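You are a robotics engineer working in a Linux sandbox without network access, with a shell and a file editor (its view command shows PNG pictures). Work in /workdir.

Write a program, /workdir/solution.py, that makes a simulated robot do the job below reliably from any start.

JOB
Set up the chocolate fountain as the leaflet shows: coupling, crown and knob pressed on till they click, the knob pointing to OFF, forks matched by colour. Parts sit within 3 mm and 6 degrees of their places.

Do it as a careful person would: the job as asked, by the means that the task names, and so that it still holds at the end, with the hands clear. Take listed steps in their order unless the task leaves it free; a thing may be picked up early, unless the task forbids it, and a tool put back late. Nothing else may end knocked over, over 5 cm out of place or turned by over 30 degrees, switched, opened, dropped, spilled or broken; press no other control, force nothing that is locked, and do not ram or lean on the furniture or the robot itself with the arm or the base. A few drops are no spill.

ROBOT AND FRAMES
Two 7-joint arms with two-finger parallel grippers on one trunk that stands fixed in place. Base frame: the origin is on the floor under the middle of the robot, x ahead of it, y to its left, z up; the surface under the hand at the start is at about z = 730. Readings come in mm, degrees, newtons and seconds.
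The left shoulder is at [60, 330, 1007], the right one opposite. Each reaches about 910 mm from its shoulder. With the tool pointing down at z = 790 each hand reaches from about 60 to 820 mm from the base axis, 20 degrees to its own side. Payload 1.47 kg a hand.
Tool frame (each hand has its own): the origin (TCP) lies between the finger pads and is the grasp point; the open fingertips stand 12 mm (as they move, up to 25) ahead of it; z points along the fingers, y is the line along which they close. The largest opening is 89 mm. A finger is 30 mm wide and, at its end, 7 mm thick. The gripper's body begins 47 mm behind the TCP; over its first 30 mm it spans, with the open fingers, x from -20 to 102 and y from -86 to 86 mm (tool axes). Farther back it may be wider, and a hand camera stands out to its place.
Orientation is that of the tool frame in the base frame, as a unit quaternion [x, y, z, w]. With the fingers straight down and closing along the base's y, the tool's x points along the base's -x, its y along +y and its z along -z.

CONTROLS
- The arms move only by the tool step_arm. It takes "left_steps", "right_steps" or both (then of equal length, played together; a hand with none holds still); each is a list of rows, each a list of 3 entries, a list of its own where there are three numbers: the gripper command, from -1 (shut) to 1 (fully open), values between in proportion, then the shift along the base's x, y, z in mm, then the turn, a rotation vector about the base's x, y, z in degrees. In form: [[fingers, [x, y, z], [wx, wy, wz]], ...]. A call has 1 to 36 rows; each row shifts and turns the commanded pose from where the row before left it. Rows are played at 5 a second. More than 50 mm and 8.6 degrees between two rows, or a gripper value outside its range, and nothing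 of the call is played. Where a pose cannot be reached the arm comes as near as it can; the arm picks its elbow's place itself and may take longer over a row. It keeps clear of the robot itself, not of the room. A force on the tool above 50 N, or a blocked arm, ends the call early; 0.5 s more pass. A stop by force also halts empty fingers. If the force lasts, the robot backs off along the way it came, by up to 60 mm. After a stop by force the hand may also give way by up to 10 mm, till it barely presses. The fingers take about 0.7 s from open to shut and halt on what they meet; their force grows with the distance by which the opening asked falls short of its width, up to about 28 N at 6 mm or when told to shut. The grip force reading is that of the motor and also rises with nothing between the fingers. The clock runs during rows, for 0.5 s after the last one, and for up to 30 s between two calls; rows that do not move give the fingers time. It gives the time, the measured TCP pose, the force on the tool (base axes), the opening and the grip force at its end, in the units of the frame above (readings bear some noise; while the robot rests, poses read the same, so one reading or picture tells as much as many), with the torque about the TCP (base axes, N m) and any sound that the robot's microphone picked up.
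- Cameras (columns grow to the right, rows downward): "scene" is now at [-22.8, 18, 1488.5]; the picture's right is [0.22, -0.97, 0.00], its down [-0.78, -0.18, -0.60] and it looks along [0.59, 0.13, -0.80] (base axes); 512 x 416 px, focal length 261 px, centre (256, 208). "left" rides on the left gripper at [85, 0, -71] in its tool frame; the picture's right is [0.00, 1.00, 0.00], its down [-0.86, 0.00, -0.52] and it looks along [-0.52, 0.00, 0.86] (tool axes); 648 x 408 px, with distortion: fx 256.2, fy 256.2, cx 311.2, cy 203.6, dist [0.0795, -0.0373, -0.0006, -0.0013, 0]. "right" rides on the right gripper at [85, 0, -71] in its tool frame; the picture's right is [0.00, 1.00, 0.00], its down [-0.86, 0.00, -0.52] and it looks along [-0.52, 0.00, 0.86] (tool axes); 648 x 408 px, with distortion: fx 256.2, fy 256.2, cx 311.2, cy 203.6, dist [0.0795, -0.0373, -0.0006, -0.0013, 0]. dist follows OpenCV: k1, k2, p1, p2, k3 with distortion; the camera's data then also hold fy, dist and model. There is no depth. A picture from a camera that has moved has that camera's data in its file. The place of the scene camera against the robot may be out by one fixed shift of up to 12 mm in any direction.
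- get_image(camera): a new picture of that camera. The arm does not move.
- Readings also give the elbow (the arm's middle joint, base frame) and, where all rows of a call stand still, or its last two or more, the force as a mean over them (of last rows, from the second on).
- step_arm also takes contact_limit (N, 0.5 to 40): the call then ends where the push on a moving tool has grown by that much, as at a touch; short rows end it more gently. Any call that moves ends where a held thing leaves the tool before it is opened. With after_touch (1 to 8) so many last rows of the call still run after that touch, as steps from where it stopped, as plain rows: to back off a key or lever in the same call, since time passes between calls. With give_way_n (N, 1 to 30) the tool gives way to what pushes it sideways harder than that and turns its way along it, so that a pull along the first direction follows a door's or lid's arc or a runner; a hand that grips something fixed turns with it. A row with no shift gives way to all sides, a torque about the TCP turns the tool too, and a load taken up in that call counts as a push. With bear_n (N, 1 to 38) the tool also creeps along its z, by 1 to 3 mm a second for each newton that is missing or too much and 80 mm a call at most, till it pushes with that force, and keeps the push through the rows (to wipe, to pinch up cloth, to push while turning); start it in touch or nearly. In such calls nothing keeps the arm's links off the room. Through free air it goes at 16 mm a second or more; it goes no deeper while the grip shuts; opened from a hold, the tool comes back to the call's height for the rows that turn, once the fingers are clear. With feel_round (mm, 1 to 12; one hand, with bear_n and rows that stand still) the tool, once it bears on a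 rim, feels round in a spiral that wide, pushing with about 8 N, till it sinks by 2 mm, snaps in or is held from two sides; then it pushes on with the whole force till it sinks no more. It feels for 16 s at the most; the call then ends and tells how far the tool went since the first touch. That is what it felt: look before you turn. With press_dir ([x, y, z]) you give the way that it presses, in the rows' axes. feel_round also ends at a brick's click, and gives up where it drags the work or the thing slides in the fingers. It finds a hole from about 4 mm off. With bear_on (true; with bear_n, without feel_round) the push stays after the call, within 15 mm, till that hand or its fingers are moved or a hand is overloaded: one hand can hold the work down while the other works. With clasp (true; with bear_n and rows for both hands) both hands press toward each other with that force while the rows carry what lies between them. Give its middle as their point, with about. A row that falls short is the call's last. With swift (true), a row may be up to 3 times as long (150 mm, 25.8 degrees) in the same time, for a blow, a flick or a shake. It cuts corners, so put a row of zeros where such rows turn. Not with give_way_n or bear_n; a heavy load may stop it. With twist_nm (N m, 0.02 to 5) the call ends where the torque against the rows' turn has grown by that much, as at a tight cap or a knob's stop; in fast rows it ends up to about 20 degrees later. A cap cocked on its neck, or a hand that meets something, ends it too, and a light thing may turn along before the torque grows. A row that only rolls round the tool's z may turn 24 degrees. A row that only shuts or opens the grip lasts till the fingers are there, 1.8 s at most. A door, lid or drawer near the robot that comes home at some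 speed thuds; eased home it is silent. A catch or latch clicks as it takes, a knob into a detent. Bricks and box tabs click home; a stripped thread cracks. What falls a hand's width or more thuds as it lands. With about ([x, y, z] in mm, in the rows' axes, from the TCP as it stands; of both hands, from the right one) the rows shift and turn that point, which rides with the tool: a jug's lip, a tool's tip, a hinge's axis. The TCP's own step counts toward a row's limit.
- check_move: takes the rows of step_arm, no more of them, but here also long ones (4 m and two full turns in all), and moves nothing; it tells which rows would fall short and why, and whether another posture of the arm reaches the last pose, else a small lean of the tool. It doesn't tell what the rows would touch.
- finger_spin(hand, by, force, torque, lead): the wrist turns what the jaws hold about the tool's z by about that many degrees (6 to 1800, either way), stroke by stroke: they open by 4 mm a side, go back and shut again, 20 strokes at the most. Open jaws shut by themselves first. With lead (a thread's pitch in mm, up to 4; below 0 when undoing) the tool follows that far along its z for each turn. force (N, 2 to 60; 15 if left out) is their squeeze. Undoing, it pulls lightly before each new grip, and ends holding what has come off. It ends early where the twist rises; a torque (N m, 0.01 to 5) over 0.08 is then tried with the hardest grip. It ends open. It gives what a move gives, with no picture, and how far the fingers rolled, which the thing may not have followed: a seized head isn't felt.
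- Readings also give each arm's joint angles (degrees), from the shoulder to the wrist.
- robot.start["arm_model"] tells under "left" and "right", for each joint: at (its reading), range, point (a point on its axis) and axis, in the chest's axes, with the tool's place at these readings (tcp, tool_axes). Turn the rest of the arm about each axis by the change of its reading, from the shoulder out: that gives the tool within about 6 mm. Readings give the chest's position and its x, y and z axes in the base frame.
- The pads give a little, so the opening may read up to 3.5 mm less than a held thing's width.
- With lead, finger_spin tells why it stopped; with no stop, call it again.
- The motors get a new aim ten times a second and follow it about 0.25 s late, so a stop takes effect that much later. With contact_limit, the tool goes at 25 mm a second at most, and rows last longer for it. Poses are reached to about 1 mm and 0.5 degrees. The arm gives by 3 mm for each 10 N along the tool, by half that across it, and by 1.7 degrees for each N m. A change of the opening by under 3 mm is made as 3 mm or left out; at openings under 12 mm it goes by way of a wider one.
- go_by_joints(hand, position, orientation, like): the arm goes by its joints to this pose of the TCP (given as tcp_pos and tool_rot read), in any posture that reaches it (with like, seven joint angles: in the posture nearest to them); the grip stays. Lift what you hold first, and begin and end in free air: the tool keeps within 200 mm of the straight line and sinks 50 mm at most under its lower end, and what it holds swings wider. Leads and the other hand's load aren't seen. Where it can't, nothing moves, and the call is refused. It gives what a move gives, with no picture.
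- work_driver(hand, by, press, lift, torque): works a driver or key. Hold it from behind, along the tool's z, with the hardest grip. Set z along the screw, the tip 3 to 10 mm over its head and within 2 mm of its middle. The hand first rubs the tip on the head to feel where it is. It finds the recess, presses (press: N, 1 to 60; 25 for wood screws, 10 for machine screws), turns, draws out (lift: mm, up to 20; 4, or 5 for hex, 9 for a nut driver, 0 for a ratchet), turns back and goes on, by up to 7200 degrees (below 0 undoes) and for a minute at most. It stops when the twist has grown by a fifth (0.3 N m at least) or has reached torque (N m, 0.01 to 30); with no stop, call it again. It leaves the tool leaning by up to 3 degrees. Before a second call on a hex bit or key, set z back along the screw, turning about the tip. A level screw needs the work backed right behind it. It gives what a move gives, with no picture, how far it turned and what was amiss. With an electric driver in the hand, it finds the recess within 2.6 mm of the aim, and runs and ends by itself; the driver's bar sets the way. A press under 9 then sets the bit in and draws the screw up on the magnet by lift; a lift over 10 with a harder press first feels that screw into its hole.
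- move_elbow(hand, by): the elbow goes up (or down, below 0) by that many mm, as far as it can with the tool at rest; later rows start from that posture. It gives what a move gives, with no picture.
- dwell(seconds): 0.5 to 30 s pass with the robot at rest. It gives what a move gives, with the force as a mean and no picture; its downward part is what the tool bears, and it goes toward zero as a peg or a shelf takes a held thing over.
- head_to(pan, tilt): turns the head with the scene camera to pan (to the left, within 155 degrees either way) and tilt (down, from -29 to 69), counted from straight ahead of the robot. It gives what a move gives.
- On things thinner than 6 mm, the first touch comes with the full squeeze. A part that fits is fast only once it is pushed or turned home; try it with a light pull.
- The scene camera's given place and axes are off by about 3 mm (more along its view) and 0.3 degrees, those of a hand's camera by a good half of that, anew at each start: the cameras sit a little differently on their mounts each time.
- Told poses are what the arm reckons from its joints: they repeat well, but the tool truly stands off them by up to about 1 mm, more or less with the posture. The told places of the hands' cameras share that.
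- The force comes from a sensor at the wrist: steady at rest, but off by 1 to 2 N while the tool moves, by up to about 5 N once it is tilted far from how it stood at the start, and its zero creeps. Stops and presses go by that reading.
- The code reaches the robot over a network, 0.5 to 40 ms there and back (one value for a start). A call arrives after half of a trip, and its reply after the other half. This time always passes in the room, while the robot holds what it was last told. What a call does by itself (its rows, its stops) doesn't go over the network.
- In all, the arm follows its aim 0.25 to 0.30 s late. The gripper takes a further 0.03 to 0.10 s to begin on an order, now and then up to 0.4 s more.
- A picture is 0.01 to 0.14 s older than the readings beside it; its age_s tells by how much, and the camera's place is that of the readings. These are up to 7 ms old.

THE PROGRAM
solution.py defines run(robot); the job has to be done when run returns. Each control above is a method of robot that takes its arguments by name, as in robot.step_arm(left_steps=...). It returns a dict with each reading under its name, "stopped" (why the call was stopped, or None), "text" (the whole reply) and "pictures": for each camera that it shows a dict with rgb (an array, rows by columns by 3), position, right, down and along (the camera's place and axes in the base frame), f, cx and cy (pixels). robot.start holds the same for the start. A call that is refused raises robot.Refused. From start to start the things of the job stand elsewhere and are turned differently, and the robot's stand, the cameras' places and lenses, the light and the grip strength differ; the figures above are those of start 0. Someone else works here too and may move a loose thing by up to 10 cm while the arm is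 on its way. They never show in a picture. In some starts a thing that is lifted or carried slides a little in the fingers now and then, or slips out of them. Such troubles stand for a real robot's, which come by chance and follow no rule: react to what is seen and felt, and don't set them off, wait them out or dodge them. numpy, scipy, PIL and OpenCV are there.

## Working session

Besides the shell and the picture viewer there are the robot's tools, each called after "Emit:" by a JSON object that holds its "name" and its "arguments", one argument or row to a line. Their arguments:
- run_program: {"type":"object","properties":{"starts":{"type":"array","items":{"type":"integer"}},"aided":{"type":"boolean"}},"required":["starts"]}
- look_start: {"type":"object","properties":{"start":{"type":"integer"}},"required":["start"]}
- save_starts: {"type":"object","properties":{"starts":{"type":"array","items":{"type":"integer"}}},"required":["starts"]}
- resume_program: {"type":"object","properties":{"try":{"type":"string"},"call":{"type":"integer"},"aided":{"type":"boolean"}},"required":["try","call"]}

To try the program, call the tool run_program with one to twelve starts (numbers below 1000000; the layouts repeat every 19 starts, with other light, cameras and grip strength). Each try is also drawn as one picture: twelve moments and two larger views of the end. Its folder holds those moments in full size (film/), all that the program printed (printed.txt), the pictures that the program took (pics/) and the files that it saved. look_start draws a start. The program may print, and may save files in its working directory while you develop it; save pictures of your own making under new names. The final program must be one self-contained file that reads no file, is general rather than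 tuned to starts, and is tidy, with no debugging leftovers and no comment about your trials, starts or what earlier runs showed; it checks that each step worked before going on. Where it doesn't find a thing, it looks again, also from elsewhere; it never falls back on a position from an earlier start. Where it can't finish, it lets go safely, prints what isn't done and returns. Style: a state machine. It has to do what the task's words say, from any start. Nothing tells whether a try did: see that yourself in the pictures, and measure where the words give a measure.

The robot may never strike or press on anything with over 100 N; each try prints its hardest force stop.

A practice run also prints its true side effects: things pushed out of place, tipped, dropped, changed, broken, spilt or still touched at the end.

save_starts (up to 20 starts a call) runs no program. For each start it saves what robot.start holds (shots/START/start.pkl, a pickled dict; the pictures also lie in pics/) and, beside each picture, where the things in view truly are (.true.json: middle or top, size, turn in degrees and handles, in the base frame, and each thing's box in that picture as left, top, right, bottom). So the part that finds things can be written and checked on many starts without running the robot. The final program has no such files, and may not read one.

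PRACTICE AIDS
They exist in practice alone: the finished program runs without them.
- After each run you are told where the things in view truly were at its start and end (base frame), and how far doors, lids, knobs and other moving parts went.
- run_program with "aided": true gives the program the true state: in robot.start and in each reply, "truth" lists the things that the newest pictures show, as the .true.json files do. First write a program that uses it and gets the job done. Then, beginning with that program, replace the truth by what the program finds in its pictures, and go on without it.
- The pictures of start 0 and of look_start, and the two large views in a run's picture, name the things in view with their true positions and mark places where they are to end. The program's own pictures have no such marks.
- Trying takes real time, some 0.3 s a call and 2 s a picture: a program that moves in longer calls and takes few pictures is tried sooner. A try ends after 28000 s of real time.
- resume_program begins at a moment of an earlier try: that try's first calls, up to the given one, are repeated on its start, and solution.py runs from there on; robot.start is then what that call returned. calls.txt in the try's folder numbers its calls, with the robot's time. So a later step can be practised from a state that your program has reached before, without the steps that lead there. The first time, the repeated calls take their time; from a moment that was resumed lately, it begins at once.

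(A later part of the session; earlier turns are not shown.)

```bash
cd /workdir; cat src/b_vision.py
```

```text
# ---------------------------------------------------------------- pictures

CAMERA = np.array([85.0, 0.0, -71.0])


def fingertip(opening):
    """How far the fingertips stand ahead of the TCP; the fingers swing on 55 mm links."""
    return np.sqrt(55 ** 2 - (opening / 2 - 9) ** 2) - 30


def corners(x, y, z):
    return np.array(np.meshgrid(x, y, z), float).reshape(3, -1).T


@dataclass
class Calibration:
    """A hand camera's offset from its mount (camera axes) and how warm it shows wood."""
    shift: np.ndarray = field(default_factory=lambda: np.zeros(3))
    warmth: float = 0.6


class Picture:
    """A hand camera's picture, freed of lens distortion."""

    BINS = 8

    def __init__(self, data, tool, opening, calibration):
        self.tool, self.opening, self.calibration = tool, opening, calibration
        self.focal = np.array([data["f"], data.get("fy", data["f"])])
        self.centre = np.array([data["cx"], data["cy"]])
        axes = np.array([data["right"], data["down"], data["along"]], float).T
        self.camera = Pose(tool(CAMERA) + axes @ calibration.shift, axes)
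        self.eye = self.camera.p
        lens = np.array([[self.focal[0], 0, self.centre[0]], [0, self.focal[1], self.centre[1]], [0, 0, 1]])
        self.size = np.array(data["rgb"].shape[1::-1])
        u, v = cv2.initUndistortRectifyMap(lens, np.array(data.get("dist", [0] * 5), float), None, lens,
                                           tuple(self.size), cv2.CV_32FC1)
        self.valid = np.pad(((u > 2) & (v > 2) & (u < self.size[0] - 3) & (v < self.size[1] - 16))[2:-2, 2:-2], 2)
        sharp = cv2.remap(data["rgb"], u, v, cv2.INTER_CUBIC, borderMode=cv2.BORDER_REPLICATE)
        self.rgb = cv2.GaussianBlur(sharp.astype(np.float32), (0, 0), 0.6)

    def project(self, points):
        q = self.camera.local(points)
        return q[..., :2] / np.maximum(q[..., 2:], 1) * self.focal + self.centre

    def ray(self, pixels):
        flat = (np.asarray(pixels, float) - self.centre) / self.focal
        return unit(np.concatenate([flat, np.ones_like(flat[..., :1])], -1) @ self.camera.R.T)

    def on_level(self, pixels, height):
        ray = self.ray(pixels)
        return self.eye + ray * (height - self.eye[2]) / np.minimum(ray[..., 2:], -1e-3)

    def cells(self, pixels):
        return tuple(np.clip(pixels[..., k] + 0.5, 0, int(self.size[k]) - 1).astype(int) for k in (1, 0))

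    def at(self, layer, pixels):
        return layer[self.cells(pixels)]

    @cached_property
    def fingers(self):
        """The pixels that the camera's own fingers cover."""
        mask = np.zeros(self.valid.shape, np.uint8)
        gap, tip = self.opening / 2, fingertip(self.opening)
        solids = [corners([-15, 16], [gap, gap + 7.5], [tip - 42, tip - 1]),
                  corners([-10, 9], [gap + 2, gap + 13], [tip - 45, tip - 7]),
                  np.vstack([corners([-16, 18], [gap + 4, gap + 14], [tip - 55, tip - 41]),
                             corners([-16, 16], [0.7 * gap + 5, 0.6 * gap + 48], [tip - 75, tip - 74])])]
        for solid in solids:
            for side in (1, -1):
                hull = cv2.convexHull(self.project(self.tool(solid * [1, side, 1])).astype(np.int32))
                cv2.fillConvexPoly(mask, hull, 1)
        return cv2.dilate(mask, np.ones((3, 3))) > 0

    def shows(self, points, others=()):
        """For each point, whether it is in the picture and behind neither a finger nor another thing."""
        pixels = self.project(points)
        between = np.abs(self.tool.local(points)[..., 1]) < self.opening / 2 - 0.5
        seen = self.at(self.valid, pixels) & (between | ~self.at(self.fingers, pixels))
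        for shape, pose in others:
            seen[seen] = ~shape.hides(pose.local(points[seen]), pose.local(self.eye))
        return seen

    @cached_property
    def chroma(self):
        """Warmth (red against blue) and greenness (green against the other two) of each pixel."""
        r, g, b = np.log(cv2.GaussianBlur(self.rgb, (0, 0), 0.7) + 4).transpose(2, 0, 1)
        return r - b, g - (r + b) / 2

    @cached_property
    def colours(self):
        """For each colour, how well each pixel matches it, from 0 to 1."""
        warm, green = self.chroma
        warm = warm - (self.calibration.warmth - 0.55)
        wood = ramp(warm, 0.22, 0.40) * ramp(green, -0.25, -0.12) * ramp(green, 0.36, 0.24)
        light = self.rgb.mean(2) + 4
        light = light / np.percentile(light[wood > 0.5], 70) if (wood > 0.5).sum() > 500 else light / 110
        plain = (1 - wood) * ramp(np.abs(green), 0.3, 0.15) * ramp(warm, -0.5, -0.3)
        red = ramp(green, -0.2, -0.35) * ramp(warm, 0.2, 0.4)
        return dict(wood=wood, light=light, steel=plain, white=plain * ramp(light, 0.5, 0.9),
                    black=np.maximum(plain * ramp(light, 0.8, 0.45), ramp(light, 0.3, 0.15)),
                    red=red, blue=ramp(warm, -0.55, -0.8), any=1 - wood,
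                    yellow=ramp(green, 0.25, 0.4) * ramp(warm, 0.6, 0.9),
                    green=ramp(green, 0.25, 0.4) * ramp(warm, 0.4, 0.1))

    @cached_property
    def edge_layers(self):
        """For each of BINS directions, how clear an edge across it lies within a pixel or so."""
        level = cv2.GaussianBlur(self.rgb.mean(2), (0, 0), 1.5) + 20
        du, dv = (cv2.Sobel(self.rgb, -1, *order, scale=1 / 8) / level[..., None] for order in ((1, 0), (0, 1)))
        a, b = (du * du - dv * dv).mean(2), 2 * (du * dv).mean(2)
        energy = np.hypot(a, b) + 1e-9
        layers = []
        for angle in np.arange(self.BINS) * 2 * np.pi / self.BINS:
            aligned = np.maximum((a * np.cos(angle) + b * np.sin(angle)) / energy, 0) ** 2
            layer = (aligned * clarity(np.sqrt(energy))).astype(np.float32)
            layers.append(cv2.dilate(layer, cv2.getStructuringElement(cv2.MORPH_CROSS, (3, 3))))
        return np.dstack(layers)

    def bins(self, directions):
        """The edge layer that belongs to each normal."""
        return np.round(np.arctan2(directions[..., 1], directions[..., 0]) / np.pi * self.BINS).astype(int) % self.BINS

    def new_edges(self, others):
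        """The edge layers without the edges of the fingers and of known things."""
        known = np.zeros(self.edge_layers.shape, np.uint8)
        for shape, pose in others:
            _, pixels, normals, _ = self.outline(shape, pose)
            for near in (-1, 0, 1):
                known[(*self.cells(pixels), (self.bins(normals) + near) % self.BINS)] = 1
        return self.edge_layers * (1 - cv2.dilate(known, np.ones((5, 5)))) * (self.valid & ~self.fingers)[..., None]

    def nearest_edges(self, pixels, normals, span):
        """Offset along each normal to the likeliest edge within span pixels, and its clarity."""
        steps = np.arange(-span - 1, span + 1.1, 0.5)
        along = normals[:, ::-1] * [1, -1]
        grid = (pixels[:, None, None] + steps[:, None] * normals[:, None, None]
                + np.array([-1, 0, 1])[:, None, None] * along[:, None, None]).astype(np.float32)
        flat = grid.reshape(-1, len(steps), 2)
        strip = cv2.remap(self.rgb, flat[..., 0], flat[..., 1], cv2.INTER_LINEAR, borderMode=cv2.BORDER_REPLICATE)
        strip = strip.reshape(len(pixels), 3, len(steps), 3).mean(1)
        slope = np.sqrt(((strip[:, 2:] - strip[:, :-2]) ** 2).mean(2))
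        before, here, after = slope[:, :-2], slope[:, 1:-1], slope[:, 2:]
        clear = clarity(here / (strip[:, 2:-2].mean(2) + 20)) * ((here > before) & (here >= after))
        offsets = steps[2:-2] + 0.25 * (before - after) / np.minimum(before - 2 * here + after, -1e-6)
        best = (clear * np.sqrt(here) * np.exp(-(steps[2:-2] / span) ** 2)).argmax(1)
        rows = np.arange(len(pixels))
        return np.clip(offsets[rows, best], -span, span), clear[rows, best]

    def outline(self, shape, pose, others=()):
        """The visible edge points of a posed shape, their pixels, picture normals and weights."""
        eye = pose.local(self.eye)
        points, tangents, weights = shape.edges(eye)
        seen = self.shows(pose(points), others)
        seen[seen] = ~shape.hides(points[seen], eye)
        points, tangents = pose(points[seen]), tangents[seen] @ pose.R.T
        pixels = self.project(points)
        normals = unit(self.project(points + 0.1 * tangents) - pixels)[:, ::-1] * [1, -1]
        return points, pixels, normals, weights[seen]


def ramp(x, zero, one):
    return np.clip((x - zero) / (one - zero), 0, 1)


def clarity(contrast):
    return contrast ** 2 / (contrast ** 2 + 0.045 ** 2)


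def calibrate(pictures):
    """Finds where a camera truly sits from the outline of its open fingers, and its colour cast."""
    gap = pictures[0].opening / 2 + 0.5
    rims = [([11, gap, 11.1], [-11, gap, 11.1], 10), ([-14.9, gap, 7], [-14.9, gap, -20], 14),
            ([16, gap + 3.5, 10], [16, gap + 6.5, 10], 4), ([16, gap + 6.9, 10], [16, gap + 6.9, -2], 8)]
    points, tangents, _ = joined([line(np.multiply(a, [1, side, 1]), np.multiply(b, [1, side, 1]), count)
                                  for a, b, count in rims for side in (1, -1)])
    first = pictures[0]
    pixels = first.project(first.tool(points))
    normals = unit(first.project(first.tool(points + tangents)) - pixels)[:, ::-1] * [1, -1]
    inside = first.project(first.tool(np.outer(np.sign(points[:, 1]), [0, gap + 2, 0]) + [3, 0, 0]))
    normals *= np.sign(((pixels - inside) * normals).sum(1))[:, None]
    light = np.max([picture.rgb @ np.float32([1, 0, -0.7]) for picture in pictures], axis=0)
    slopes = [cv2.Sobel(light, -1, *order, scale=1 / 8) for order in ((1, 0), (0, 1))]
    shift = np.zeros(3)
    for spread, blur in (([6, 6, 11], 1.5), ([1, 1, 2], 0.5), ([0.2, 0.2, 0.4], 0.5)):
        shifts = shift + corners(*(np.linspace(-s, s, 17) for s in spread))
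        seen = first.project(first.tool(points) - (shifts @ first.camera.R.T)[:, None]).astype(np.float32)
        rise = sum(cv2.remap(cv2.GaussianBlur(slope, (0, 0), blur), seen[..., 0], seen[..., 1], cv2.INTER_CUBIC)
                   * normals[:, k] for k, slope in enumerate(slopes))
        shift = shifts[np.sqrt(np.maximum(rise, 0)).mean(1).argmax()]
    warm, green = np.concatenate([np.array(picture.chroma)[:, picture.valid] for picture in pictures], axis=1)
    return Calibration(shift, np.percentile(warm[(warm > 0.35) & (green > 0) & (green < 0.2)], 30))


# ---------------------------------------------------------------- fitting shapes to pictures

FREE = (20, 20, 20, 25, 25, 0.01)
STANDING = (20, 20, 0.5, 0.1, 0.1, 10)
GRIPPED, SLID = (3, 0.3, 0.4, 0.5, 1.5, 0.01), (3, 0.3, 3, 0.5, 5, 0.01)
COARSE, FINE = (6, 5, 4, 3, 2, 1.5, 1.5), (3, 2, 1.5, 1.5)


def fit(shape, pose, pictures, slack, spans=COARSE, others=(), axes=None, expected=None, level=None):
    """Moves a shape till its edges lie on those in the pictures.

    slack tells how far it is likely to lie from the expected pose: three shifts and three
    turns, along the given axes (its own if left out). With a level, it rests on that level.
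    """
    expected = expected or pose
    axes = np.kron(np.eye(2), expected.R if axes is None else axes)
    stiffness = axes @ np.diag(np.r_[slack[:3], np.radians(slack[3:])] ** -2.0) @ axes.T
    for span in spans:
        pivot = pose(shape.middle)
        rows, gaps, trust = [], [], []
        for picture in pictures:
            points, pixels, normals, weights = picture.outline(shape, pose, others)
            if len(points) < 8:
                continue
            offsets, clear = picture.nearest_edges(pixels, normals, span)
            gain = np.stack([((picture.project(points + 0.1 * step) - pixels) * normals).sum(1) * 10
                             for step in np.eye(3)], axis=1)
            rows.append(np.hstack([gain, np.cross(points - pivot, gain)]))
            gaps.append(offsets)
            trust.append(weights * clear * min(1.0, 60 / weights.sum()))
        if not rows:
            break
        if level is not None:
            foot = pose(shape.lowest(pose.R))
            rows.append([np.r_[UP, np.cross(foot - pivot, UP)] / 4])
            gaps.append([(level - foot[2]) / 4])
            trust.append([30.0])
        rows, gaps, trust = np.vstack(rows), np.concatenate(gaps), np.concatenate(trust)
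        back = np.r_[expected(shape.middle) - pivot, Rotation.from_matrix(expected.R @ pose.R.T).as_rotvec()]
        step = np.zeros(6)
        for scale in (span, span / 2, span / 3):
            weighted = rows.T * trust / (1 + ((gaps - rows @ step) / scale) ** 2)
            step = np.linalg.solve(weighted @ rows + stiffness, weighted @ gaps + stiffness @ back)
        pose = pose.turned(Rotation.from_rotvec(step[3:]).as_matrix(), pivot).shifted(step[:3])
    return pose


def edge_support(shape, pose, pictures, others=()):
    """The share of a shape's visible edges that the pictures show, from 0 to 1."""
    found, total = 0.0, 6.0
    for picture in pictures:
        _, pixels, normals, weights = picture.outline(shape, pose, others)
        if len(pixels):
            offsets, clear = picture.nearest_edges(pixels, normals, 1.5)
            found += weights @ (clear * np.exp(-(offsets / 1.2) ** 2))
            total += weights.sum()
    return found / total


def colour_support(shape, pose, colour, pictures, others=()):
    """The share of a shape's visible surface that has its colour; steel mirrors the table at its sides."""
    found, total = 0.0, 1.0
    points, normals = shape.skin
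    for picture in pictures:
        eye = pose.local(picture.eye)
        facing = (normals * unit(eye - points)).sum(1)
        if colour == "steel":
            facing *= normals @ pose.R[2] > 0.5
        seen = (facing > 0.2) & picture.shows(pose(points), others) & ~shape.hides(points, eye)
        found += facing[seen] @ picture.at(picture.colours[colour], picture.project(pose(points[seen])))
        total += facing[seen].sum()
    return found / total


def surround_support(shape, pose, pictures, others=()):
    """The share of wood in a band round a shape's outline, where no known thing covers the table."""
    found, total = 6.0, 8.0
    for picture in pictures:
        pixels = picture.project(pose(shape.rims[0]))
        directions = unit(np.c_[np.cos(np.arange(24) * np.pi / 12), np.sin(np.arange(24) * np.pi / 12)])
        band = pixels[(pixels @ directions.T).argmax(0)] + 4 * directions
        seen = picture.shows(picture.on_level(band, TABLE + BOARD_HEIGHT + 2), others)
        found += picture.at(picture.colours["wood"], band)[seen].sum()
        total += seen.sum()
    return found / total


def fruit_share(pose, pictures):
    """How much of what a cup holds is red."""
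    points = pose(corners(np.linspace(-13, 13, 6), np.linspace(-13, 13, 6), [35]))
    red = [picture.at(picture.colours["red"], picture.project(points))[picture.shows(points)] for picture in pictures]
    return np.concatenate(red).sum() / max(sum(map(len, red)), 1)


def along_mark(shape, pose, pictures):
    """The knob's pose, turned about its axis till its x runs along the red mark; None if no mark shows."""
    top = corners(*[np.arange(-13, 13.1, 0.5)] * 2, [shape.height])
    top = top[np.hypot(top[:, 0], top[:, 1]) < 12.5]
    red = np.zeros(len(top))
    for picture in pictures:
        pixels = picture.project(pose(top)).astype(np.float32)[None]
        r, g, _ = cv2.remap(picture.rgb, pixels[..., 0], pixels[..., 1], cv2.INTER_LINEAR)[0].T
        share = (r - g) / (r + 10)
        red += (share - np.median(share)) / len(pictures)
    if red.max() < 0.2:
        return None
    weights = np.maximum(red - 0.4 * red.max(), 0)
    middle = weights @ top[:, :2] / weights.sum()
    spread = top[:, :2] - middle
    along = np.linalg.eigh(spread.T * weights @ spread)[1][:, 1]
    return pose @ Pose(R=yaw(heading(along * np.sign(along @ middle))))


def in_fingers(shape, pose, picture):
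    """The pose of a held shape; it is taken to have slid down only if that fits clearly better."""
    axes = yaw(heading(picture.tool.R[:, 1]) - 90)
    fits = [(1.17, fit(shape, pose, [picture], GRIPPED, axes=axes))]
    fits += [(1 - by / 150, fit(shape, pose.shifted(-UP * by), [picture], SLID, axes=axes)) for by in (0, 4, 9)]
    return max(fits, key=lambda found: found[0] * edge_support(shape, found[1], [picture]))[1]


def likeness(part, pose, pictures, others=()):
    """How much the pictures look like the part at this pose, from 0 to 1."""
    rating = edge_support(part.shape, pose, pictures, others)
    rating *= np.sqrt(colour_support(part.shape, pose, part.colour, pictures, others))
    if part.shape is CUP and (fruit_share(pose, pictures) > 0.3) != (part.name == "raspberries"):
        rating *= 0.3
    return rating


# ---------------------------------------------------------------- searching

GRID = 4.0


def sweep(shape, R, places, picture):
    """For each place, the share of the shape's edges that the picture shows if it stands there."""
    ratings = np.zeros(len(places))
    cells = np.round(places[:, :2] / max(80, shape.reach)) @ [1000, 1]
    for cell in np.unique(cells):
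        members = np.flatnonzero(cells == cell)
        pose = Pose(places[members].mean(0), R)
        points, _, normals, weights = picture.outline(shape, pose)
        every = max(len(points) // 80, 1)
        points, normals, weights = points[::every], normals[::every], weights[::every]
        pixels = picture.project(points + (places[members] - pose.p)[:, None])
        found = picture.edge_layers[(*picture.cells(pixels), picture.bins(normals))]
        ratings[members] = found @ weights / (weights.sum() + 8)
    return ratings


def peaks(ratings, places, apart, count):
    """Indices of the best rated places that lie some way from each other."""
    ratings, best = ratings.copy(), []
    while len(best) < count and len(ratings) and ratings.max() > 0:
        best.append(ratings.argmax())
        ratings[np.linalg.norm(places - places[best[-1]], axis=1) < apart] = 0
    return best


def places_in_view(picture, step, height, area):
    low, high = area
    places = corners(np.arange(low[0], high[0], step), np.arange(low[1], high[1], step), [height])
    return places[picture.at(picture.valid & ~picture.fingers, picture.project(places))]


def find_base(pictures):
    """The base's pose, from pairs of coloured rings that lie as far apart as two of its tubes."""
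    guesses = []
    for picture in pictures:
        rings = []
        for colour in ("red", "yellow", "green", "blue"):
            mask = (picture.colours[colour] > 0.5) & picture.valid & ~picture.fingers
            _, _, stats, centres = cv2.connectedComponentsWithStats(mask.astype(np.uint8))
            large = [k for k in np.argsort(-stats[:, 4])[1:5] if stats[k, 4] > 25]
            rings += [picture.on_level(centres[k], TABLE + 68)[:2] for k in large]
        for k, a in enumerate(rings):
            for b in rings[:k]:
                for c, d in ((np.array(c), np.array(d)) for c in TUBES for d in TUBES):
                    if np.linalg.norm(c - d) > 100 and abs(np.linalg.norm(a - b) - np.linalg.norm(c - d)) < 8:
                        R = yaw(heading(a - b) - heading(c - d))
                        pose = Pose(np.r_[(a + b) / 2 - R[:2, :2] @ (c + d) / 2, TABLE], R)
                        guesses.append((sweep(BASE, R, pose.p[None], picture)[0], pose))
    poses = [fit(BASE, pose, pictures, STANDING) for _, pose in sorted(guesses, key=lambda g: -g[0])[:5]]
    return max(((edge_support(BASE, pose, pictures), pose) for pose in poses), key=lambda g: g[0], default=(0, None))


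def find_board(shape, pictures, area):
    """A board's pose: its outline, with wood inside that is darker than the wood outside."""
    half = shape.members[0][0].half
    border = np.vstack([corners([-1, 1], np.linspace(-0.8, 0.8, 6), [0]), corners(np.linspace(-0.8, 0.8, 6), [-1, 1], [0])])
    outward = np.trunc(border)
    guesses = []
    for picture in pictures:
        places = places_in_view(picture, 4, TABLE, area)
        if len(places):
            inner, outer = (picture.project(places[:, None] + border * half + outward * by + UP * BOARD_HEIGHT)
                            for by in (-7, 14))
            light, wood = picture.colours["light"], picture.colours["wood"]
            darker = (picture.at(light, outer) > 1.15 * picture.at(light, inner)) * picture.at(wood, inner)
            places = places[darker.mean(1) > 0.45]
        if len(places):
            ratings = sweep(shape, np.eye(3), places, picture)
            guesses += [Pose(places[k]) for k in peaks(ratings, places, 30, 2)]
    poses = [fit(shape, pose, pictures, STANDING) for pose in guesses]
    return sorted(((edge_support(shape, pose, pictures), pose) for pose in poses), key=lambda g: -g[0])


def plan_view(pictures, layer, places):
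    """The mean of a colour layer over the pictures that show each place, and whether any does."""
    total, views = 0.0, 0.0
    for picture in pictures:
        pixels = picture.project(places)
        seen = picture.at(picture.valid & ~picture.fingers, pixels)
        total, views = total + seen * picture.at(picture.colours[layer], pixels), views + seen
    return total / np.maximum(views, 1), views > 0


def box_sum(layer, radius):
    return cv2.boxFilter(layer.astype(np.float32), -1, (2 * int(radius / GRID) + 1,) * 2, normalize=False)


def resting_poses(shape, tops, cells):
    """The ways in which a shape can rest over these cells of a map of levels: rows of cell, level and axis."""
    points = shape.rims[0][::max(len(shape.rims[0]) // 70, 1)] - shape.middle
    margin = int(shape.reach / GRID) + 2
    tops = np.pad(tops, margin, mode="edge").astype(np.float32)
    steps = np.array([tops.shape[1], 1])
    tilts = sorted({*range(0, 181, 15), *np.round(shape.lying_tilts)})
    rows = []
    for azimuth in range(0, 360, 15):
        turns, levels = [yaw(azimuth) @ pitch(tilt) for tilt in tilts], []
        for R in turns:
            under = np.vstack([points, shape.lowest(R) - shape.middle]) @ R.T
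            reached = ((cells + margin) @ steps)[:, None] + np.round(under[:, :2] / GRID).astype(int) @ steps
            levels.append((tops.ravel()[reached] - under[:, 2].astype(np.float32)).max(1))
        levels = np.pad(levels, ((1, 1), (0, 0)), mode="reflect")
        steady = levels[1:-1] <= np.minimum(levels[:-2], levels[2:]) + 0.02 * shape.reach + 0.5
        steady[[0, -1]] = azimuth == 0
        rows += [np.c_[cells[where], level[where], np.tile(R[:, 2], (where.sum(), 1))]
                 for R, level, where in zip(turns, levels[1:-1], steady)]
    return np.vstack(rows)


class Finder:
    """Rates many rough poses of a part at once, each given as a row of its middle and its axis."""

    def __init__(self, part, pictures, others):
        self.part, self.pictures = part, pictures
        self.edges = [picture.new_edges(others) for picture in pictures]

    def rate(self, poses, blur):
        """For each pose, by how much the pictures show its edges more than by chance, and its colour."""
        shape, count = self.part.shape, Lathe.EDGE_POINTS
        found, coloured, views = np.zeros((3, len(poses)))
        for picture, edges in zip(self.pictures, self.edges):
            seen = np.flatnonzero(picture.shows(poses[:, :3]))
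            if not len(seen):
                continue
            pixels_wide = blur * picture.focal[0] / np.median(np.linalg.norm(poses[seen, :3] - picture.eye, axis=1))
            telling = cv2.GaussianBlur(edges, (0, 0), pixels_wide) - cv2.blur(edges, (int(4 * pixels_wide + 11) | 1,) * 2)
            for batch in np.array_split(seen, len(seen) // 2000 + 1):
                middles, axes = poses[batch, :3], poses[batch, 3:]
                toward = unit(picture.eye - middles)
                across = unit(np.cross(axes, toward))
                polar = np.degrees(np.arccos(np.clip((axes * toward).sum(1), -1, 1)))
                frames = (np.stack([np.cross(across, axes), across, axes], 1) @ picture.camera.R).astype(np.float32)
                q = shape.looks[np.round(polar / 5).astype(int)] @ frames + picture.camera.local(middles)[:, None].astype(np.float32)
                pixels = q[..., :2] / q[..., 2:] * picture.focal.astype(np.float32) + picture.centre.astype(np.float32)
                rim, along, face = np.split(pixels, [count, 2 * count], axis=1)
                bins = (picture.bins(along - rim) + picture.BINS // 2) % picture.BINS
                found[batch] += telling[(*picture.cells(rim), bins)].mean(1)
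                coloured[batch] += picture.at(picture.colours[self.part.colour], face).mean(1)
            views[seen] += 1
        return found / (views + 0.5) * np.sqrt(coloured / np.maximum(views, 1))

    def best(self, poses, count):
        """The likeliest few poses that come of these rough ones when they are shaken about."""
        shape, shake = self.part.shape, np.random.default_rng(0)
        lever = np.repeat([1, shape.reach / 2], 3)
        ratings = self.rate(poses, 1.2 + shape.reach / 40)
        top = np.argsort(-ratings)[:4000]
        poses = poses[top][peaks(ratings[top], poses[top] * lever, 6 + shape.reach / 8, 100)]
        for spread in (1.0, 0.6, 0.35) if len(poses) else []:
            tries = poses[:, None] + spread * shake.normal(size=(len(poses), 80, 6)) * [2, 2, 2, 0.08, 0.08, 0.08]
            tries[..., 3:] = unit(tries[..., 3:])
            tries[:, 0] = poses
            ratings = self.rate(tries.reshape(-1, 6), spread * (0.8 + shape.reach / 80)).reshape(len(poses), -1)
            poses, ratings = tries[range(len(poses)), ratings.argmax(1)], ratings.max(1)
        guesses = []
        for k in peaks(ratings, poses * lever, 8 + shape.reach / 4, count) if len(poses) else []:
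            R = turn_onto(UP, poses[k, 3:])
            guesses.append(Pose(poses[k, :3] - R @ shape.middle, R))
        return guesses


def settle(part, guess, pictures, others, levels):
    """The best rated pose near a guess; one that stands flat or rests on one of the levels is preferred."""
    shape, middle = part.shape, guess(part.shape.middle)
    fits = [(1.0, fit(shape, guess, pictures, FREE, others=others))]
    flat = turn_onto(guess.axis, UP * np.sign(guess.axis[2])) @ guess.R
    for level in levels:
        resting, standing = shape.resting(middle, guess.R, level), shape.resting(middle, flat, level)
        if abs(resting(shape.middle) - middle)[2] < 8:
            fits.append((1.06, fit(shape, resting, pictures, FREE, others=others, level=level)))
        if abs(standing(shape.middle) - middle)[2] < 12 and abs(guess.axis[2]) > 0.9:
            fits.append((1.12, fit(shape, standing, pictures, STANDING, others=others)))
    return max(((bonus / 1.06 * likeness(part, pose, pictures, others), pose) for bonus, pose in fits), key=lambda match: match[0])
```

```bash
cd /workdir; cat src/c_table.py src/d_arm.py
```

```text
# ---------------------------------------------------------------- what stands on the table

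class Table:
    """What is known of the table: its bare wood, the base, the boards and the parts."""

    AREA = ((150, -750), (1000, 850))
    PLAIN, SURE, PROBABLE, LIKELY = 0.45, 0.4, 0.3, 0.15

    def __init__(self):
        self.parts = parts_of_leaflet()
        self.base, self.boards = None, []
        low, high = self.AREA
        x, y = np.meshgrid(np.arange(low[0], high[0], GRID), np.arange(low[1], high[1], GRID), indexing="ij")
        self.grid = np.dstack([x, y, np.full(x.shape, TABLE)])
        self.top = np.ones(x.shape, bool)

    def fixtures(self):
        return [(BASE, self.base), *self.boards]

    def things(self, without=None):
        """Shapes and poses of all that is known, except one part."""
        return self.fixtures() + [(part.shape, part.pose) for part in self.parts if part.pose and part is not without]

    @property
    def leaflet(self):
        """The pose of the leaflet, which leans back behind the boards."""
        return Pose(np.mean([pose.p for _, pose in self.boards], axis=0) + [170, 0, 0], pitch(35))

    def obstacles(self, without=None):
        return self.things(without) + [(LEAFLET, self.leaflet)]

    def floor(self, places):
        """The level of the table, board or base plate under each place."""
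        levels = np.full(places.shape[:-1], TABLE)
        for shape, pose in self.fixtures():
            slab = shape.members[0][0]
            over = np.all(np.abs(pose.local(places) - slab.middle)[..., :2] < slab.half[:2], axis=-1)
            levels[over] = TABLE + slab.high[2]
        return levels

    def find_fixtures(self, pictures):
        """Finds the base and the boards, and where there is wood; tells whether all were found."""
        rating, base = find_base(pictures)
        if rating < 0.3:
            return False
        found = [(BASE, base)]
        for shape in (FORK_BOARD, TIER_BOARD):
            apart = [(rating, pose) for rating, pose in find_board(shape, pictures, self.AREA)
                     if all(np.linalg.norm(pose.p - other.p) > 220 for _, other in found)]
            if not apart or apart[0][0] < 0.3:
                return False
            found.append((shape, apart[0][1]))
        self.base, self.boards = base, found[1:]
        self.match_forks(pictures)
        bare = (plan_view(pictures, "wood", self.grid + 5 * UP)[0] < 0.5).astype(np.uint8)
        self.top = cv2.morphologyEx(bare, cv2.MORPH_OPEN, np.ones((int(125 / GRID) | 1,) * 2)) == 0
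        self.top |= box_sum(self.floor(self.grid) > TABLE, 30) > 0.5
        self.top &= (np.abs(self.grid - self.leaflet.p - [150, 0, 0])[..., :2] > [150, 225]).any(-1)
        return True

    def refit_base(self, picture, more):
        """Measures the base anew in a picture in which more things stand in front of it."""
        others = more + [(part.shape, part.pose) for part in self.parts if part.placed]
        self.base = fit(BASE, self.base, [picture], (4, 4, 1.5, 0.1, 0.1, 2), others=others)

    def on_seat(self, part, goal, picture):
        """The rating and pose of a part that sits at its goal or has stopped on the way down to it."""
        others, matches = self.things(part), []
        for height in np.linspace(0, part.travel, 3) if part.press else [0]:
            pose = fit(part.shape, goal.shifted(UP * height), [picture], (4, 4, 1.5, 3, 3, 0.01), others=others)
            matches.append((likeness(part, pose, [picture], others) * (0.85 if height else 1), pose))
        return max(matches, key=lambda match: match[0])

    def match_forks(self, pictures):
        """Gives each fork the tube whose ring has its colour."""
        ring = np.array([yaw(a)[0] for a in range(0, 360, 30)]) * 7.5
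        rings = self.base(np.array([ring + (*tube, 70) for tube in TUBES]))
        shares = np.array([plan_view(pictures, colour, rings)[0].mean(1) for colour in FORK_COLOURS])
        order = max(permutations(range(len(TUBES))), key=lambda order: shares[range(len(order)), order].sum())
        for part in self.parts:
            if part.shape is FORK:
                part.seat = (*TUBES[order[FORK_COLOURS.index(part.colour)]], 20)

    def tops(self, without):
        """The level of the highest thing over each place of the grid; a fork stands in its rack, not on it."""
        tops = self.floor(self.grid)
        for shape, pose in self.things(without):
            if shape not in (FORK_BOARD, TIER_BOARD, FORK):
                near = np.linalg.norm((self.grid - pose(shape.middle))[..., :2], axis=-1) < shape.reach
                tops[near] = np.maximum(tops[near], shape.tops(pose, self.grid[near]))
        return tops

    def free_spots(self, part):
        """Level places with room all round, those nearest to the middle of the robot's reach first."""
        ground = self.grid[::6, ::6][box_sum(~self.top, 90)[::6, ::6] == 0]
        around = self.floor(ground[:, None] + corners(*[[-1, 0, 1]] * 2, [0]) * (part.shape.reach + 12))
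        ground[:, 2] = around.max(1)
        ground = ground[np.ptp(around, axis=1) == 0]
        room = np.min([shape.distance(pose.local(ground + 25 * UP)) for shape, pose in self.obstacles(part)
                       if shape is not TIER_BOARD], axis=0)
        rating = np.minimum(room - part.shape.reach, 70) - np.linalg.norm(ground[:, :2] - (460, part.pose.p[1] / 2), axis=1) / 5
        return ground[peaks((rating + 1000) * (room > part.shape.reach + 15), ground, 90, 4)]

    def search(self, part, pictures, where):
        """The rating and pose of the best match for a part that rests over the marked places of the grid."""
        shape, tops = part.shape, self.tops(part)
        coloured = np.zeros(tops.shape, bool)
        for rise in (min(shape.radius, shape.height / 2), shape.height - 3):
            colour, seen = plan_view(pictures, part.colour, self.grid * [1, 1, 0] + (tops + rise)[..., None] * UP)
            coloured |= box_sum(colour, 0.7 * shape.radius) > 0.25 * box_sum(seen, 0.7 * shape.radius) + 0.1
        poses = resting_poses(shape, tops, np.argwhere(where & coloured & self.top))
        poses[:, :2] = poses[:, :2] * GRID + self.AREA[0]
        guesses = Finder(part, pictures, self.things(part)).best(poses, 5)
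        return max((self.match(part, guess, pictures) for guess in guesses), key=lambda match: match[0], default=(0, None))

    def around(self, place, radius):
        return np.linalg.norm((self.grid - place)[..., :2], axis=-1) < radius

    def match(self, part, guess, pictures):
        """The rating and pose of the part as it best fits the pictures near a guess."""
        middle = guess(part.shape.middle)
        others = [(shape, pose) for shape, pose in self.things(part)
                  if np.linalg.norm(pose(shape.middle) - middle) < shape.reach + 150 and shape is not TIER_BOARD]
        pictures = [picture for picture in pictures if picture.shows(guess(part.shape.skin[0][::20])).mean() > 0.4]
        pictures = sorted(pictures, key=lambda picture: np.linalg.norm(picture.eye - middle))[:3]
        levels = np.unique(self.floor(middle + corners(*[[-1, 0, 1]] * 2, [0]) * part.shape.radius))
        rating, pose = settle(part, guess, pictures, others, levels)
        return rating * (0.5 + 0.5 * surround_support(part.shape, pose, pictures, others)), pose

    def find_parts(self, pictures):
        """Looks for the parts whose place isn't known, the plainest to see first."""
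        order = ("basin", "raspberries", "marshmallows", "tier", "fork", "knob", "auger", "crown", "tower", "coupling")
        for part in (part for word in order for part in self.parts if word in part.name and not part.pose):
            rating, pose = self.search(part, pictures, self.floor(self.grid) <= TABLE + BOARD_HEIGHT)
            part.pose = pose if rating > self.LIKELY else None


# ---------------------------------------------------------------- the arms

OPEN = 89.0
STILL = (np.zeros(3), np.zeros(3))
CAMERA_DOWN = 31.0               # the lean at which the hand camera looks straight down


class StepFailed(Exception):
    """A step didn't go as planned; the part has to be found anew."""


def tool_axes(azimuth, lean):
    """Fingers down with the camera toward the azimuth, then leaning that way."""
    return yaw(azimuth) @ pitch(-lean) @ np.diag([1.0, -1.0, -1.0])


def looking_at(place, azimuth, lean, distance, aside):
    """The tool's pose for a picture of a place from this distance, with the camera moved aside."""
    R = tool_axes(azimuth, lean)
    return Pose(place + R @ (pitch(-CAMERA_DOWN) @ [0, aside, -distance] - CAMERA), R)


def balls(*groups):
    """Rows of x, y, z and radius, mirrored across the tool's y."""
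    half = np.vstack([np.c_[centres, np.full(len(centres), radius)] for centres, radius in groups])
    return np.unique(np.vstack([half, half * [1, -1, 1, 1]]) + 0.0, axis=0)


def finger_balls(opening):
    gap, tip = opening / 2, fingertip(opening)
    return balls((corners([-11.5, -4, 4, 11.5], [gap + 3.6], tip - np.array([3.6, 11, 21, 33])), 3.6),
                 (corners([-4, 4], [gap + 7.5], tip - np.array([12, 24, 36])), 5.5),
                 (corners([-8, 8], [gap + 10], [tip - 48]), 9),
                 (corners([0], [0.8 * gap + 30], [tip - 62]), 12), (corners([0], [0.6 * gap + 48], [tip - 77]), 12))


BODY = balls((corners([-10, 10], [0, 19, 38], [-58]), 12), (corners([-9, 9], [0, 32], [-80]), 21),
             (corners([-8, 8], [25], [-110]), 28), (corners([0], [10], [-145, -185]), 45),
             (corners([0], [0], [-245]), 65), (corners([-42], [6], [-92, -113]), 17),
             (np.array([[92, 0, -82]]), 21), (np.array([[70, 0, -98], [52, 0, -110]]), 11))


def part_balls(part):
    """Balls along a part's axis that wrap it, or rings of small ones if it is wide."""
    shape = part.shape
    if shape.radius > 30:
        rims = shape.rims[0]
        return np.c_[rims, np.full(len(rims), 2.0)][::5]
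    levels = np.linspace(0, shape.height, int(shape.height / 12) + 2)
    ring = np.array([yaw(a)[0] for a in range(0, 360, 45)]) * shape.radius
    return np.array([[*point[:2], level, 2.0] for level in levels for point in ring])


def loaded_balls(part, held, opening):
    """The balls of the fingers and of the part that they hold, in the tool's frame."""
    carried = part_balls(part)
    return np.vstack([finger_balls(opening), np.c_[held(carried[:, :3]), carried[:, 3]]])


def placed_balls(poses, rows):
    centres = np.array([pose(rows[:, :3]) for pose in poses])
    return centres, np.broadcast_to(rows[:, 3], centres.shape[:2])


def clearance(centres, radii, things, floor=TABLE):
    """For each row of balls, the least gap to the floor and the things, up to 30 mm."""
    gaps = np.minimum(centres[..., 2] - radii - floor, 30)
    low, high = centres.min((0, 1)), centres.max((0, 1))
    for shape, pose in things:
        middle = pose(shape.middle)
        if np.linalg.norm(np.clip(middle, low, high) - middle) > shape.reach + radii.max() + 30:
            continue
        near = np.linalg.norm(centres - middle, axis=-1) < shape.reach + radii + 30
        if near.any():
            gaps[near] = np.minimum(gaps[near], shape.distance(pose.local(centres[near])) - radii[near])
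    return gaps.min(-1)


def between(start, end, shares):
    rotation = Rotation.from_matrix(end.R @ start.R.T).as_rotvec()
    turns = Rotation.from_rotvec(np.outer(shares, rotation)).as_matrix()
    return [Pose(start.p + share * (end.p - start.p), R @ start.R) for share, R in zip(shares, turns)]


def steps_along(waypoints):
    """Poses at most 25 mm and 6 degrees apart on the straight ways between waypoints."""
    poses = [waypoints[0]]
    for start, end in zip(waypoints, waypoints[1:]):
        count = int(max(np.linalg.norm(end.p - start.p) / 25, degrees_apart(start, end) / 6)) + 1
        poses += between(start, end, np.arange(1, count + 1) / count)
    return poses


def degrees_apart(a, b):
    return np.degrees(np.arccos(np.clip((np.trace(a.R.T @ b.R) - 1) / 2, -1, 1)))


def rows_between(start, end, shares):
    spin = Rotation.from_matrix(end.R @ start.R.T).as_rotvec(degrees=True)
    return [((end.p - start.p) * share, spin * share) for share in shares]


class Chain:
    """The joints of an arm, which follow the tool by the least change. Methods take a stack of postures."""

    def __init__(self, model, chest, tool):
        self.at, self.limits, self.tool = np.array(model["at"]), np.array(model["range"]), tool
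        self.points, self.axes = chest(model["point"]), unit(model["axis"]) @ chest.R.T

    def forward(self, postures):
        """The joints' points and axes, and the tool's place and axes."""
        spins = (postures - self.at)[..., None] * self.axes
        turns = Rotation.from_rotvec(spins.reshape(-1, 3), degrees=True).as_matrix().reshape(-1, 7, 3, 3)
        R, shift, points, axes = np.tile(np.eye(3), (len(postures), 1, 1)), 0.0, [], []
        for k in range(7):
            points.append(R @ self.points[k] + shift)
            axes.append(R @ self.axes[k])
            R = R @ turns[:, k]
            shift = points[k] - R @ self.points[k]
        return np.stack(points, 1), np.stack(axes, 1), R @ self.tool.p + shift, R @ self.tool.R

    def change(self, postures, pose):
        """The least change of the joints that takes the tool toward a pose."""
        points, axes, p, R = self.forward(postures)
        gain = np.concatenate([np.cross(axes, p[:, None] - points) / 1000, axes], -1)
        miss = np.hstack([(pose.p - p) / 1000, Rotation.from_matrix(pose.R @ R.transpose(0, 2, 1)).as_rotvec()])
        pull = np.linalg.solve(gain.transpose(0, 2, 1) @ gain + 2e-5 * np.eye(6), miss[..., None])
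        return np.clip(np.degrees(gain @ pull)[..., 0], -40, 40)

    def postures_at(self, pose):
        """A spread of the postures that put the tool at a pose."""
        postures = np.random.default_rng(0).uniform(*(0.8 * self.limits.T), (400, 7))
        for _ in range(40):
            change = self.change(postures, pose)
            postures = (postures + change + 170) % 360 - 170
        margins = np.abs(postures[..., None] - self.limits).min((1, 2))
        margins *= (np.abs(change).max(1) < 0.1) & (np.clip(postures, *self.limits.T) == postures).all(1)
        return postures[peaks(margins, postures, 18, 60)]

    def effort(self, postures, waypoints, things):
        """For each posture, a cost of following the waypoints from it; infinite where that can't be done."""
        track = [postures]
        for pose in steps_along(waypoints):
            track.append(track[-1] + self.change(track[-1], pose))
        track = np.array(track)
        speed = np.abs(np.diff(track, axis=0)).max((0, 2))
        margin = np.minimum(track - self.limits[:, 0], self.limits[:, 1] - track).min((0, 2))
        joints = self.forward(track.reshape(-1, 7))[0]
        elbow, wrist = joints[:, 3], joints[:, 5]
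        forearm = elbow[:, None] + np.linspace(0, 1, 5)[:, None] * (wrist - elbow)[:, None]
        room = clearance(forearm, np.full(forearm.shape[:2], 60.0), things).reshape(len(track), -1).min(0)
        height = (elbow[:, 2] - self.points[0, 2]).reshape(len(track), -1).min(0)
        inward = np.hypot(elbow[:, 0], elbow[:, 1]).reshape(len(track), -1).min(0)
        cost = (4 * ramp(margin, 30, 4) ** 2 + 10 * ramp(speed, 12, 35) + 4 * ramp(room, 30, 5)
                + 2 * ramp(height, 120, -60) + 4 * ramp(inward, 240, 140))
        return np.where((margin > 4) & (speed < 35) & (room > 5), cost, np.inf)


class Arm:
    """One arm with its hand and camera."""

    LONGEST, WRIST_BACK, WRIST_ASIDE = 649.0, 247.0, 76.0
    SWING_HEIGHT = 980.0

    def __init__(self, robot, side):
        self.robot, self.side, self.reply = robot, side, robot.start
        chest = Pose(robot.start["chest position"], np.array(robot.start["chest axes"]).T)
        self.chain = Chain(robot.start["arm_model"][side], chest, self.pose)
        self.shoulder = self.chain.points[0]
        self.home = looking_at(np.array([380, 1.35 * self.shoulder[1], TABLE]), 0, CAMERA_DOWN, 430, 0)
        self.home_postures = self.chain.postures_at(self.home)
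        self.calibration, self.asked, self.clicked = Calibration(), OPEN, False
        self.shunned = []        # poses that it has failed to reach

    def reading(self, name):
        return np.array(self.reply[f"{self.side}_{name}"], float)

    @property
    def pose(self):
        return Pose(self.reading("tcp_pos"), Rotation.from_quat(self.reading("tool_rot")).as_matrix())

    @property
    def posture(self):
        return self.reading("joint angles")

    @property
    def opening(self):
        return float(self.reading("opening"))

    def wrists(self, poses):
        """For each pose of the tool, where the wrist is and how far the last joint is from its middle."""
        toward = np.array([pose.local(self.shoulder) for pose in poses])
        aside = self.WRIST_ASIDE * unit(toward * [1, 1, 0]) - self.WRIST_BACK * UP
        return np.array([pose(w) for pose, w in zip(poses, aside)]), np.degrees(np.arctan2(toward[:, 1], -toward[:, 0]))

    def strain(self, poses):
        """For each pose, a cost that grows toward the limits of the arm and is infinite past them."""
        wrists, roll = self.wrists(poses)
        spare = self.LONGEST - np.linalg.norm(wrists - self.shoulder, axis=1)
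        bend = np.array([angle_between(w - self.shoulder, pose.axis) for pose, w in zip(poses, wrists)])
        cost = 3 * ramp(spare, 70, 10) ** 2 + (roll / 100) ** 4 + 3 * ramp(spare, 360, 430) + 3 * ramp(bend, 110, 135)
        for shunned in self.shunned:
            cost += [4 * (np.linalg.norm(pose.p - shunned.p) < 100 and degrees_apart(pose, shunned) < 25) for pose in poses]
        return np.where((spare > 10) & (spare < 430) & (np.abs(roll) < 150) & (bend < 135), cost, np.inf)

    def body_balls(self, poses):
        """The balls of the hand's body and of the forearm."""
        centres, radii = placed_balls(poses, BODY)
        wrists = self.wrists(poses)[0]
        forearm = wrists[:, None] + unit(self.shoulder - wrists)[:, None] * np.array([0, 80, 160])[:, None]
        return np.hstack([centres, forearm]), np.hstack([radii, np.full(forearm.shape[:2], 60.0)])

    def room(self, poses, things, extra):
        """For each pose, the least gap between the things and the arm with some more balls on the tool."""
        return np.minimum(clearance(*self.body_balls(poses), things), clearance(*placed_balls(poses, extra), things))

    def steps(self, rows):
        fingers = self.asked / (OPEN / 2) - 1
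        return {f"{self.side}_steps": [[fingers, [*map(float, shift)], [*map(float, spin)]] for shift, spin in rows]}

    def play(self, rows, **options):
        """Plays shifts and turns of the tool; tells whether all of them were played."""
        for first in range(0, len(rows), 36):
            self.reply = self.robot.step_arm(**self.steps(rows[first:first + 36]), **options)
            self.clicked |= bool(re.search(r"^heard.*(snap|click)", self.reply["text"], re.MULTILINE))
            if self.reply["stopped"]:
                return False
        return True

    def grip(self, opening):
        self.asked = opening
        self.play([STILL] * 2)

    def try_move(self, goal, pace=48.0):
        """Goes straight to a pose, easing in and out; tells whether it came to rest there."""
        start = self.pose
        count = int(1.45 * max(np.linalg.norm(goal.p - start.p) / pace, degrees_apart(start, goal) / 8.2)) + 1
        shares = 1 - 0.4 * np.cos(2 * np.pi * (np.arange(count) + 0.5) / count)
        if not self.play([*rows_between(start, goal, shares / shares.sum()), STILL]):
            raise StepFailed(self.reply["stopped"])
        return np.linalg.norm(self.pose.p - goal.p) < 6 and degrees_apart(self.pose, goal) < 3

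    def move(self, goal, pace=48.0):
        if not self.try_move(goal, pace):
            raise StepFailed(f"the {self.side} arm fell short of its pose")

    def rise(self, height, pace=48.0):
        if self.pose.p[2] < height - 2:
            self.try_move(self.pose.shifted(UP * (height - self.pose.p[2])), pace)

    def feel(self, goal, force, pace):
        """Goes slowly toward a pose till the push grows by the force; tells whether it got there."""
        start, self.clicked = self.pose, False
        count = int(max(np.linalg.norm(goal.p - start.p) / pace, degrees_apart(start, goal) / 2)) + 1
        played = self.play(rows_between(start, goal, [1 / count] * count), contact_limit=force)
        given = self.pose.p - goal.p
        if played and np.linalg.norm(given) > 2:
            self.play([(given / 2, np.zeros(3))] * 2)
        return played and np.linalg.norm(given) <= 2

    def swing_home(self, then, things):
        """Goes home by the joints, through free air, into a posture that suits the waypoints after it."""
        costs = self.chain.effort(self.home_postures, [self.home, *then], things)
        costs += np.abs(self.home_postures - self.posture).max(1) / 150
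        for k in np.argsort(costs)[:min(np.isfinite(costs).sum(), 8)]:
            try:
                self.reply = self.robot.go_by_joints(
                    hand=self.side, position=self.home.p.tolist(), like=self.home_postures[k].tolist(),
                    orientation=Rotation.from_matrix(self.home.R).as_quat().tolist())
                return
            except self.robot.Refused:
                continue

    def level_path(self, start, end):
        """The middle pose and the poses of a path on which the last joint turns the way that it can."""
        options = []
        for about in (0, 180):
            middle = between(start, end, [0.5])[0]
            middle = middle.turned(yaw(about), middle.p)
            path = between(start, middle, np.linspace(0, 1, 12)) + between(middle, end, np.linspace(0, 1, 12))
            options.append((np.abs(self.wrists(path)[1]).max() + about / 18, [middle] if about else [], path))
        return min(options, key=lambda option: option[0])[1:]

    def route(self, start, goal, things, extra):
        """Waypoints from one pose to another that pass over the things as low as is safe."""
        near = np.linalg.norm((start.p - goal.p)[:2]) < 80
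        gap = np.clip(self.room([start, goal], things, extra).min() - 2, 5, 20) if near else 20
        for height in min(start.p[2], goal.p[2]) + np.arange(0, 450, 15):
            first, last = (pose.shifted(UP * max(height - pose.p[2], 0)) for pose in (start, goal))
            vias, path = self.level_path(first, last)
            if self.room(path, things, extra).min() >= gap:
                break
        return [start, first, *vias, last, goal]

    def from_home(self, waypoints, things, extra):
        """The way from home along these waypoints, and what it costs in the best posture."""
        way = [*self.route(self.home, waypoints[0], things, extra), *waypoints[1:]]
        return way, self.chain.effort(self.home_postures, way, things).min()

    def follow(self, waypoints, pace=48.0):
        """Goes along waypoints as far as it can; tells whether it reached the last."""
        return all(self.try_move(end, pace) for start, end in zip(waypoints, waypoints[1:])
                   if np.linalg.norm(end.p - start.p) > 0.01 or degrees_apart(start, end) > 0.01)

    def confirm(self, waypoints):
        """Asks the robot whether the arm, as it stands, can go along these waypoints."""
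        rows = [rows_between(start, end, [1])[0] for start, end in zip([self.pose, *waypoints], waypoints)]
        if "fall short" in self.robot.check_move(**self.steps(rows))["text"]:
            self.shunned += [waypoints[0], waypoints[-1]]
            raise StepFailed(f"the {self.side} arm can't take it all the way")

    def go_home(self, things, extra, then):
        """Goes home and there takes a posture that suits the waypoints after it."""
        if not self.follow(self.route(self.pose, self.home, things, extra)):
            self.rise(self.home.p[2])
        if self.pose.p[2] > self.SWING_HEIGHT:
            self.swing_home(then, things)

    def travel(self, goal, things, extra, then, careful):
        """Goes to a pose in a posture that also suits the waypoints after it, by way of home if need be."""
        route = self.route(self.pose, goal, things, extra)
        cost = self.chain.effort(self.posture[None], [*route, *then], things)[0]
        if cost > (20 if careful else 2):
            anew, least = self.from_home([goal, *then], things, extra)
            if least + 2 < cost:
                self.go_home(things, extra, anew)
                route = self.route(self.pose, goal, things, extra)
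                cost = self.chain.effort(self.posture[None], [*route, *then], things)[0]
        if not np.isfinite(cost) or not self.follow(route, 32 if careful else 48):
            self.shunned += [goal, *then[-1:]]
            raise StepFailed(f"the {self.side} arm can't get there")

    def shot(self):
        return self.robot.get_image(camera=self.side)["pictures"][self.side], self.pose, self.opening

    def look(self):
        return Picture(*self.shot(), self.calibration)
```

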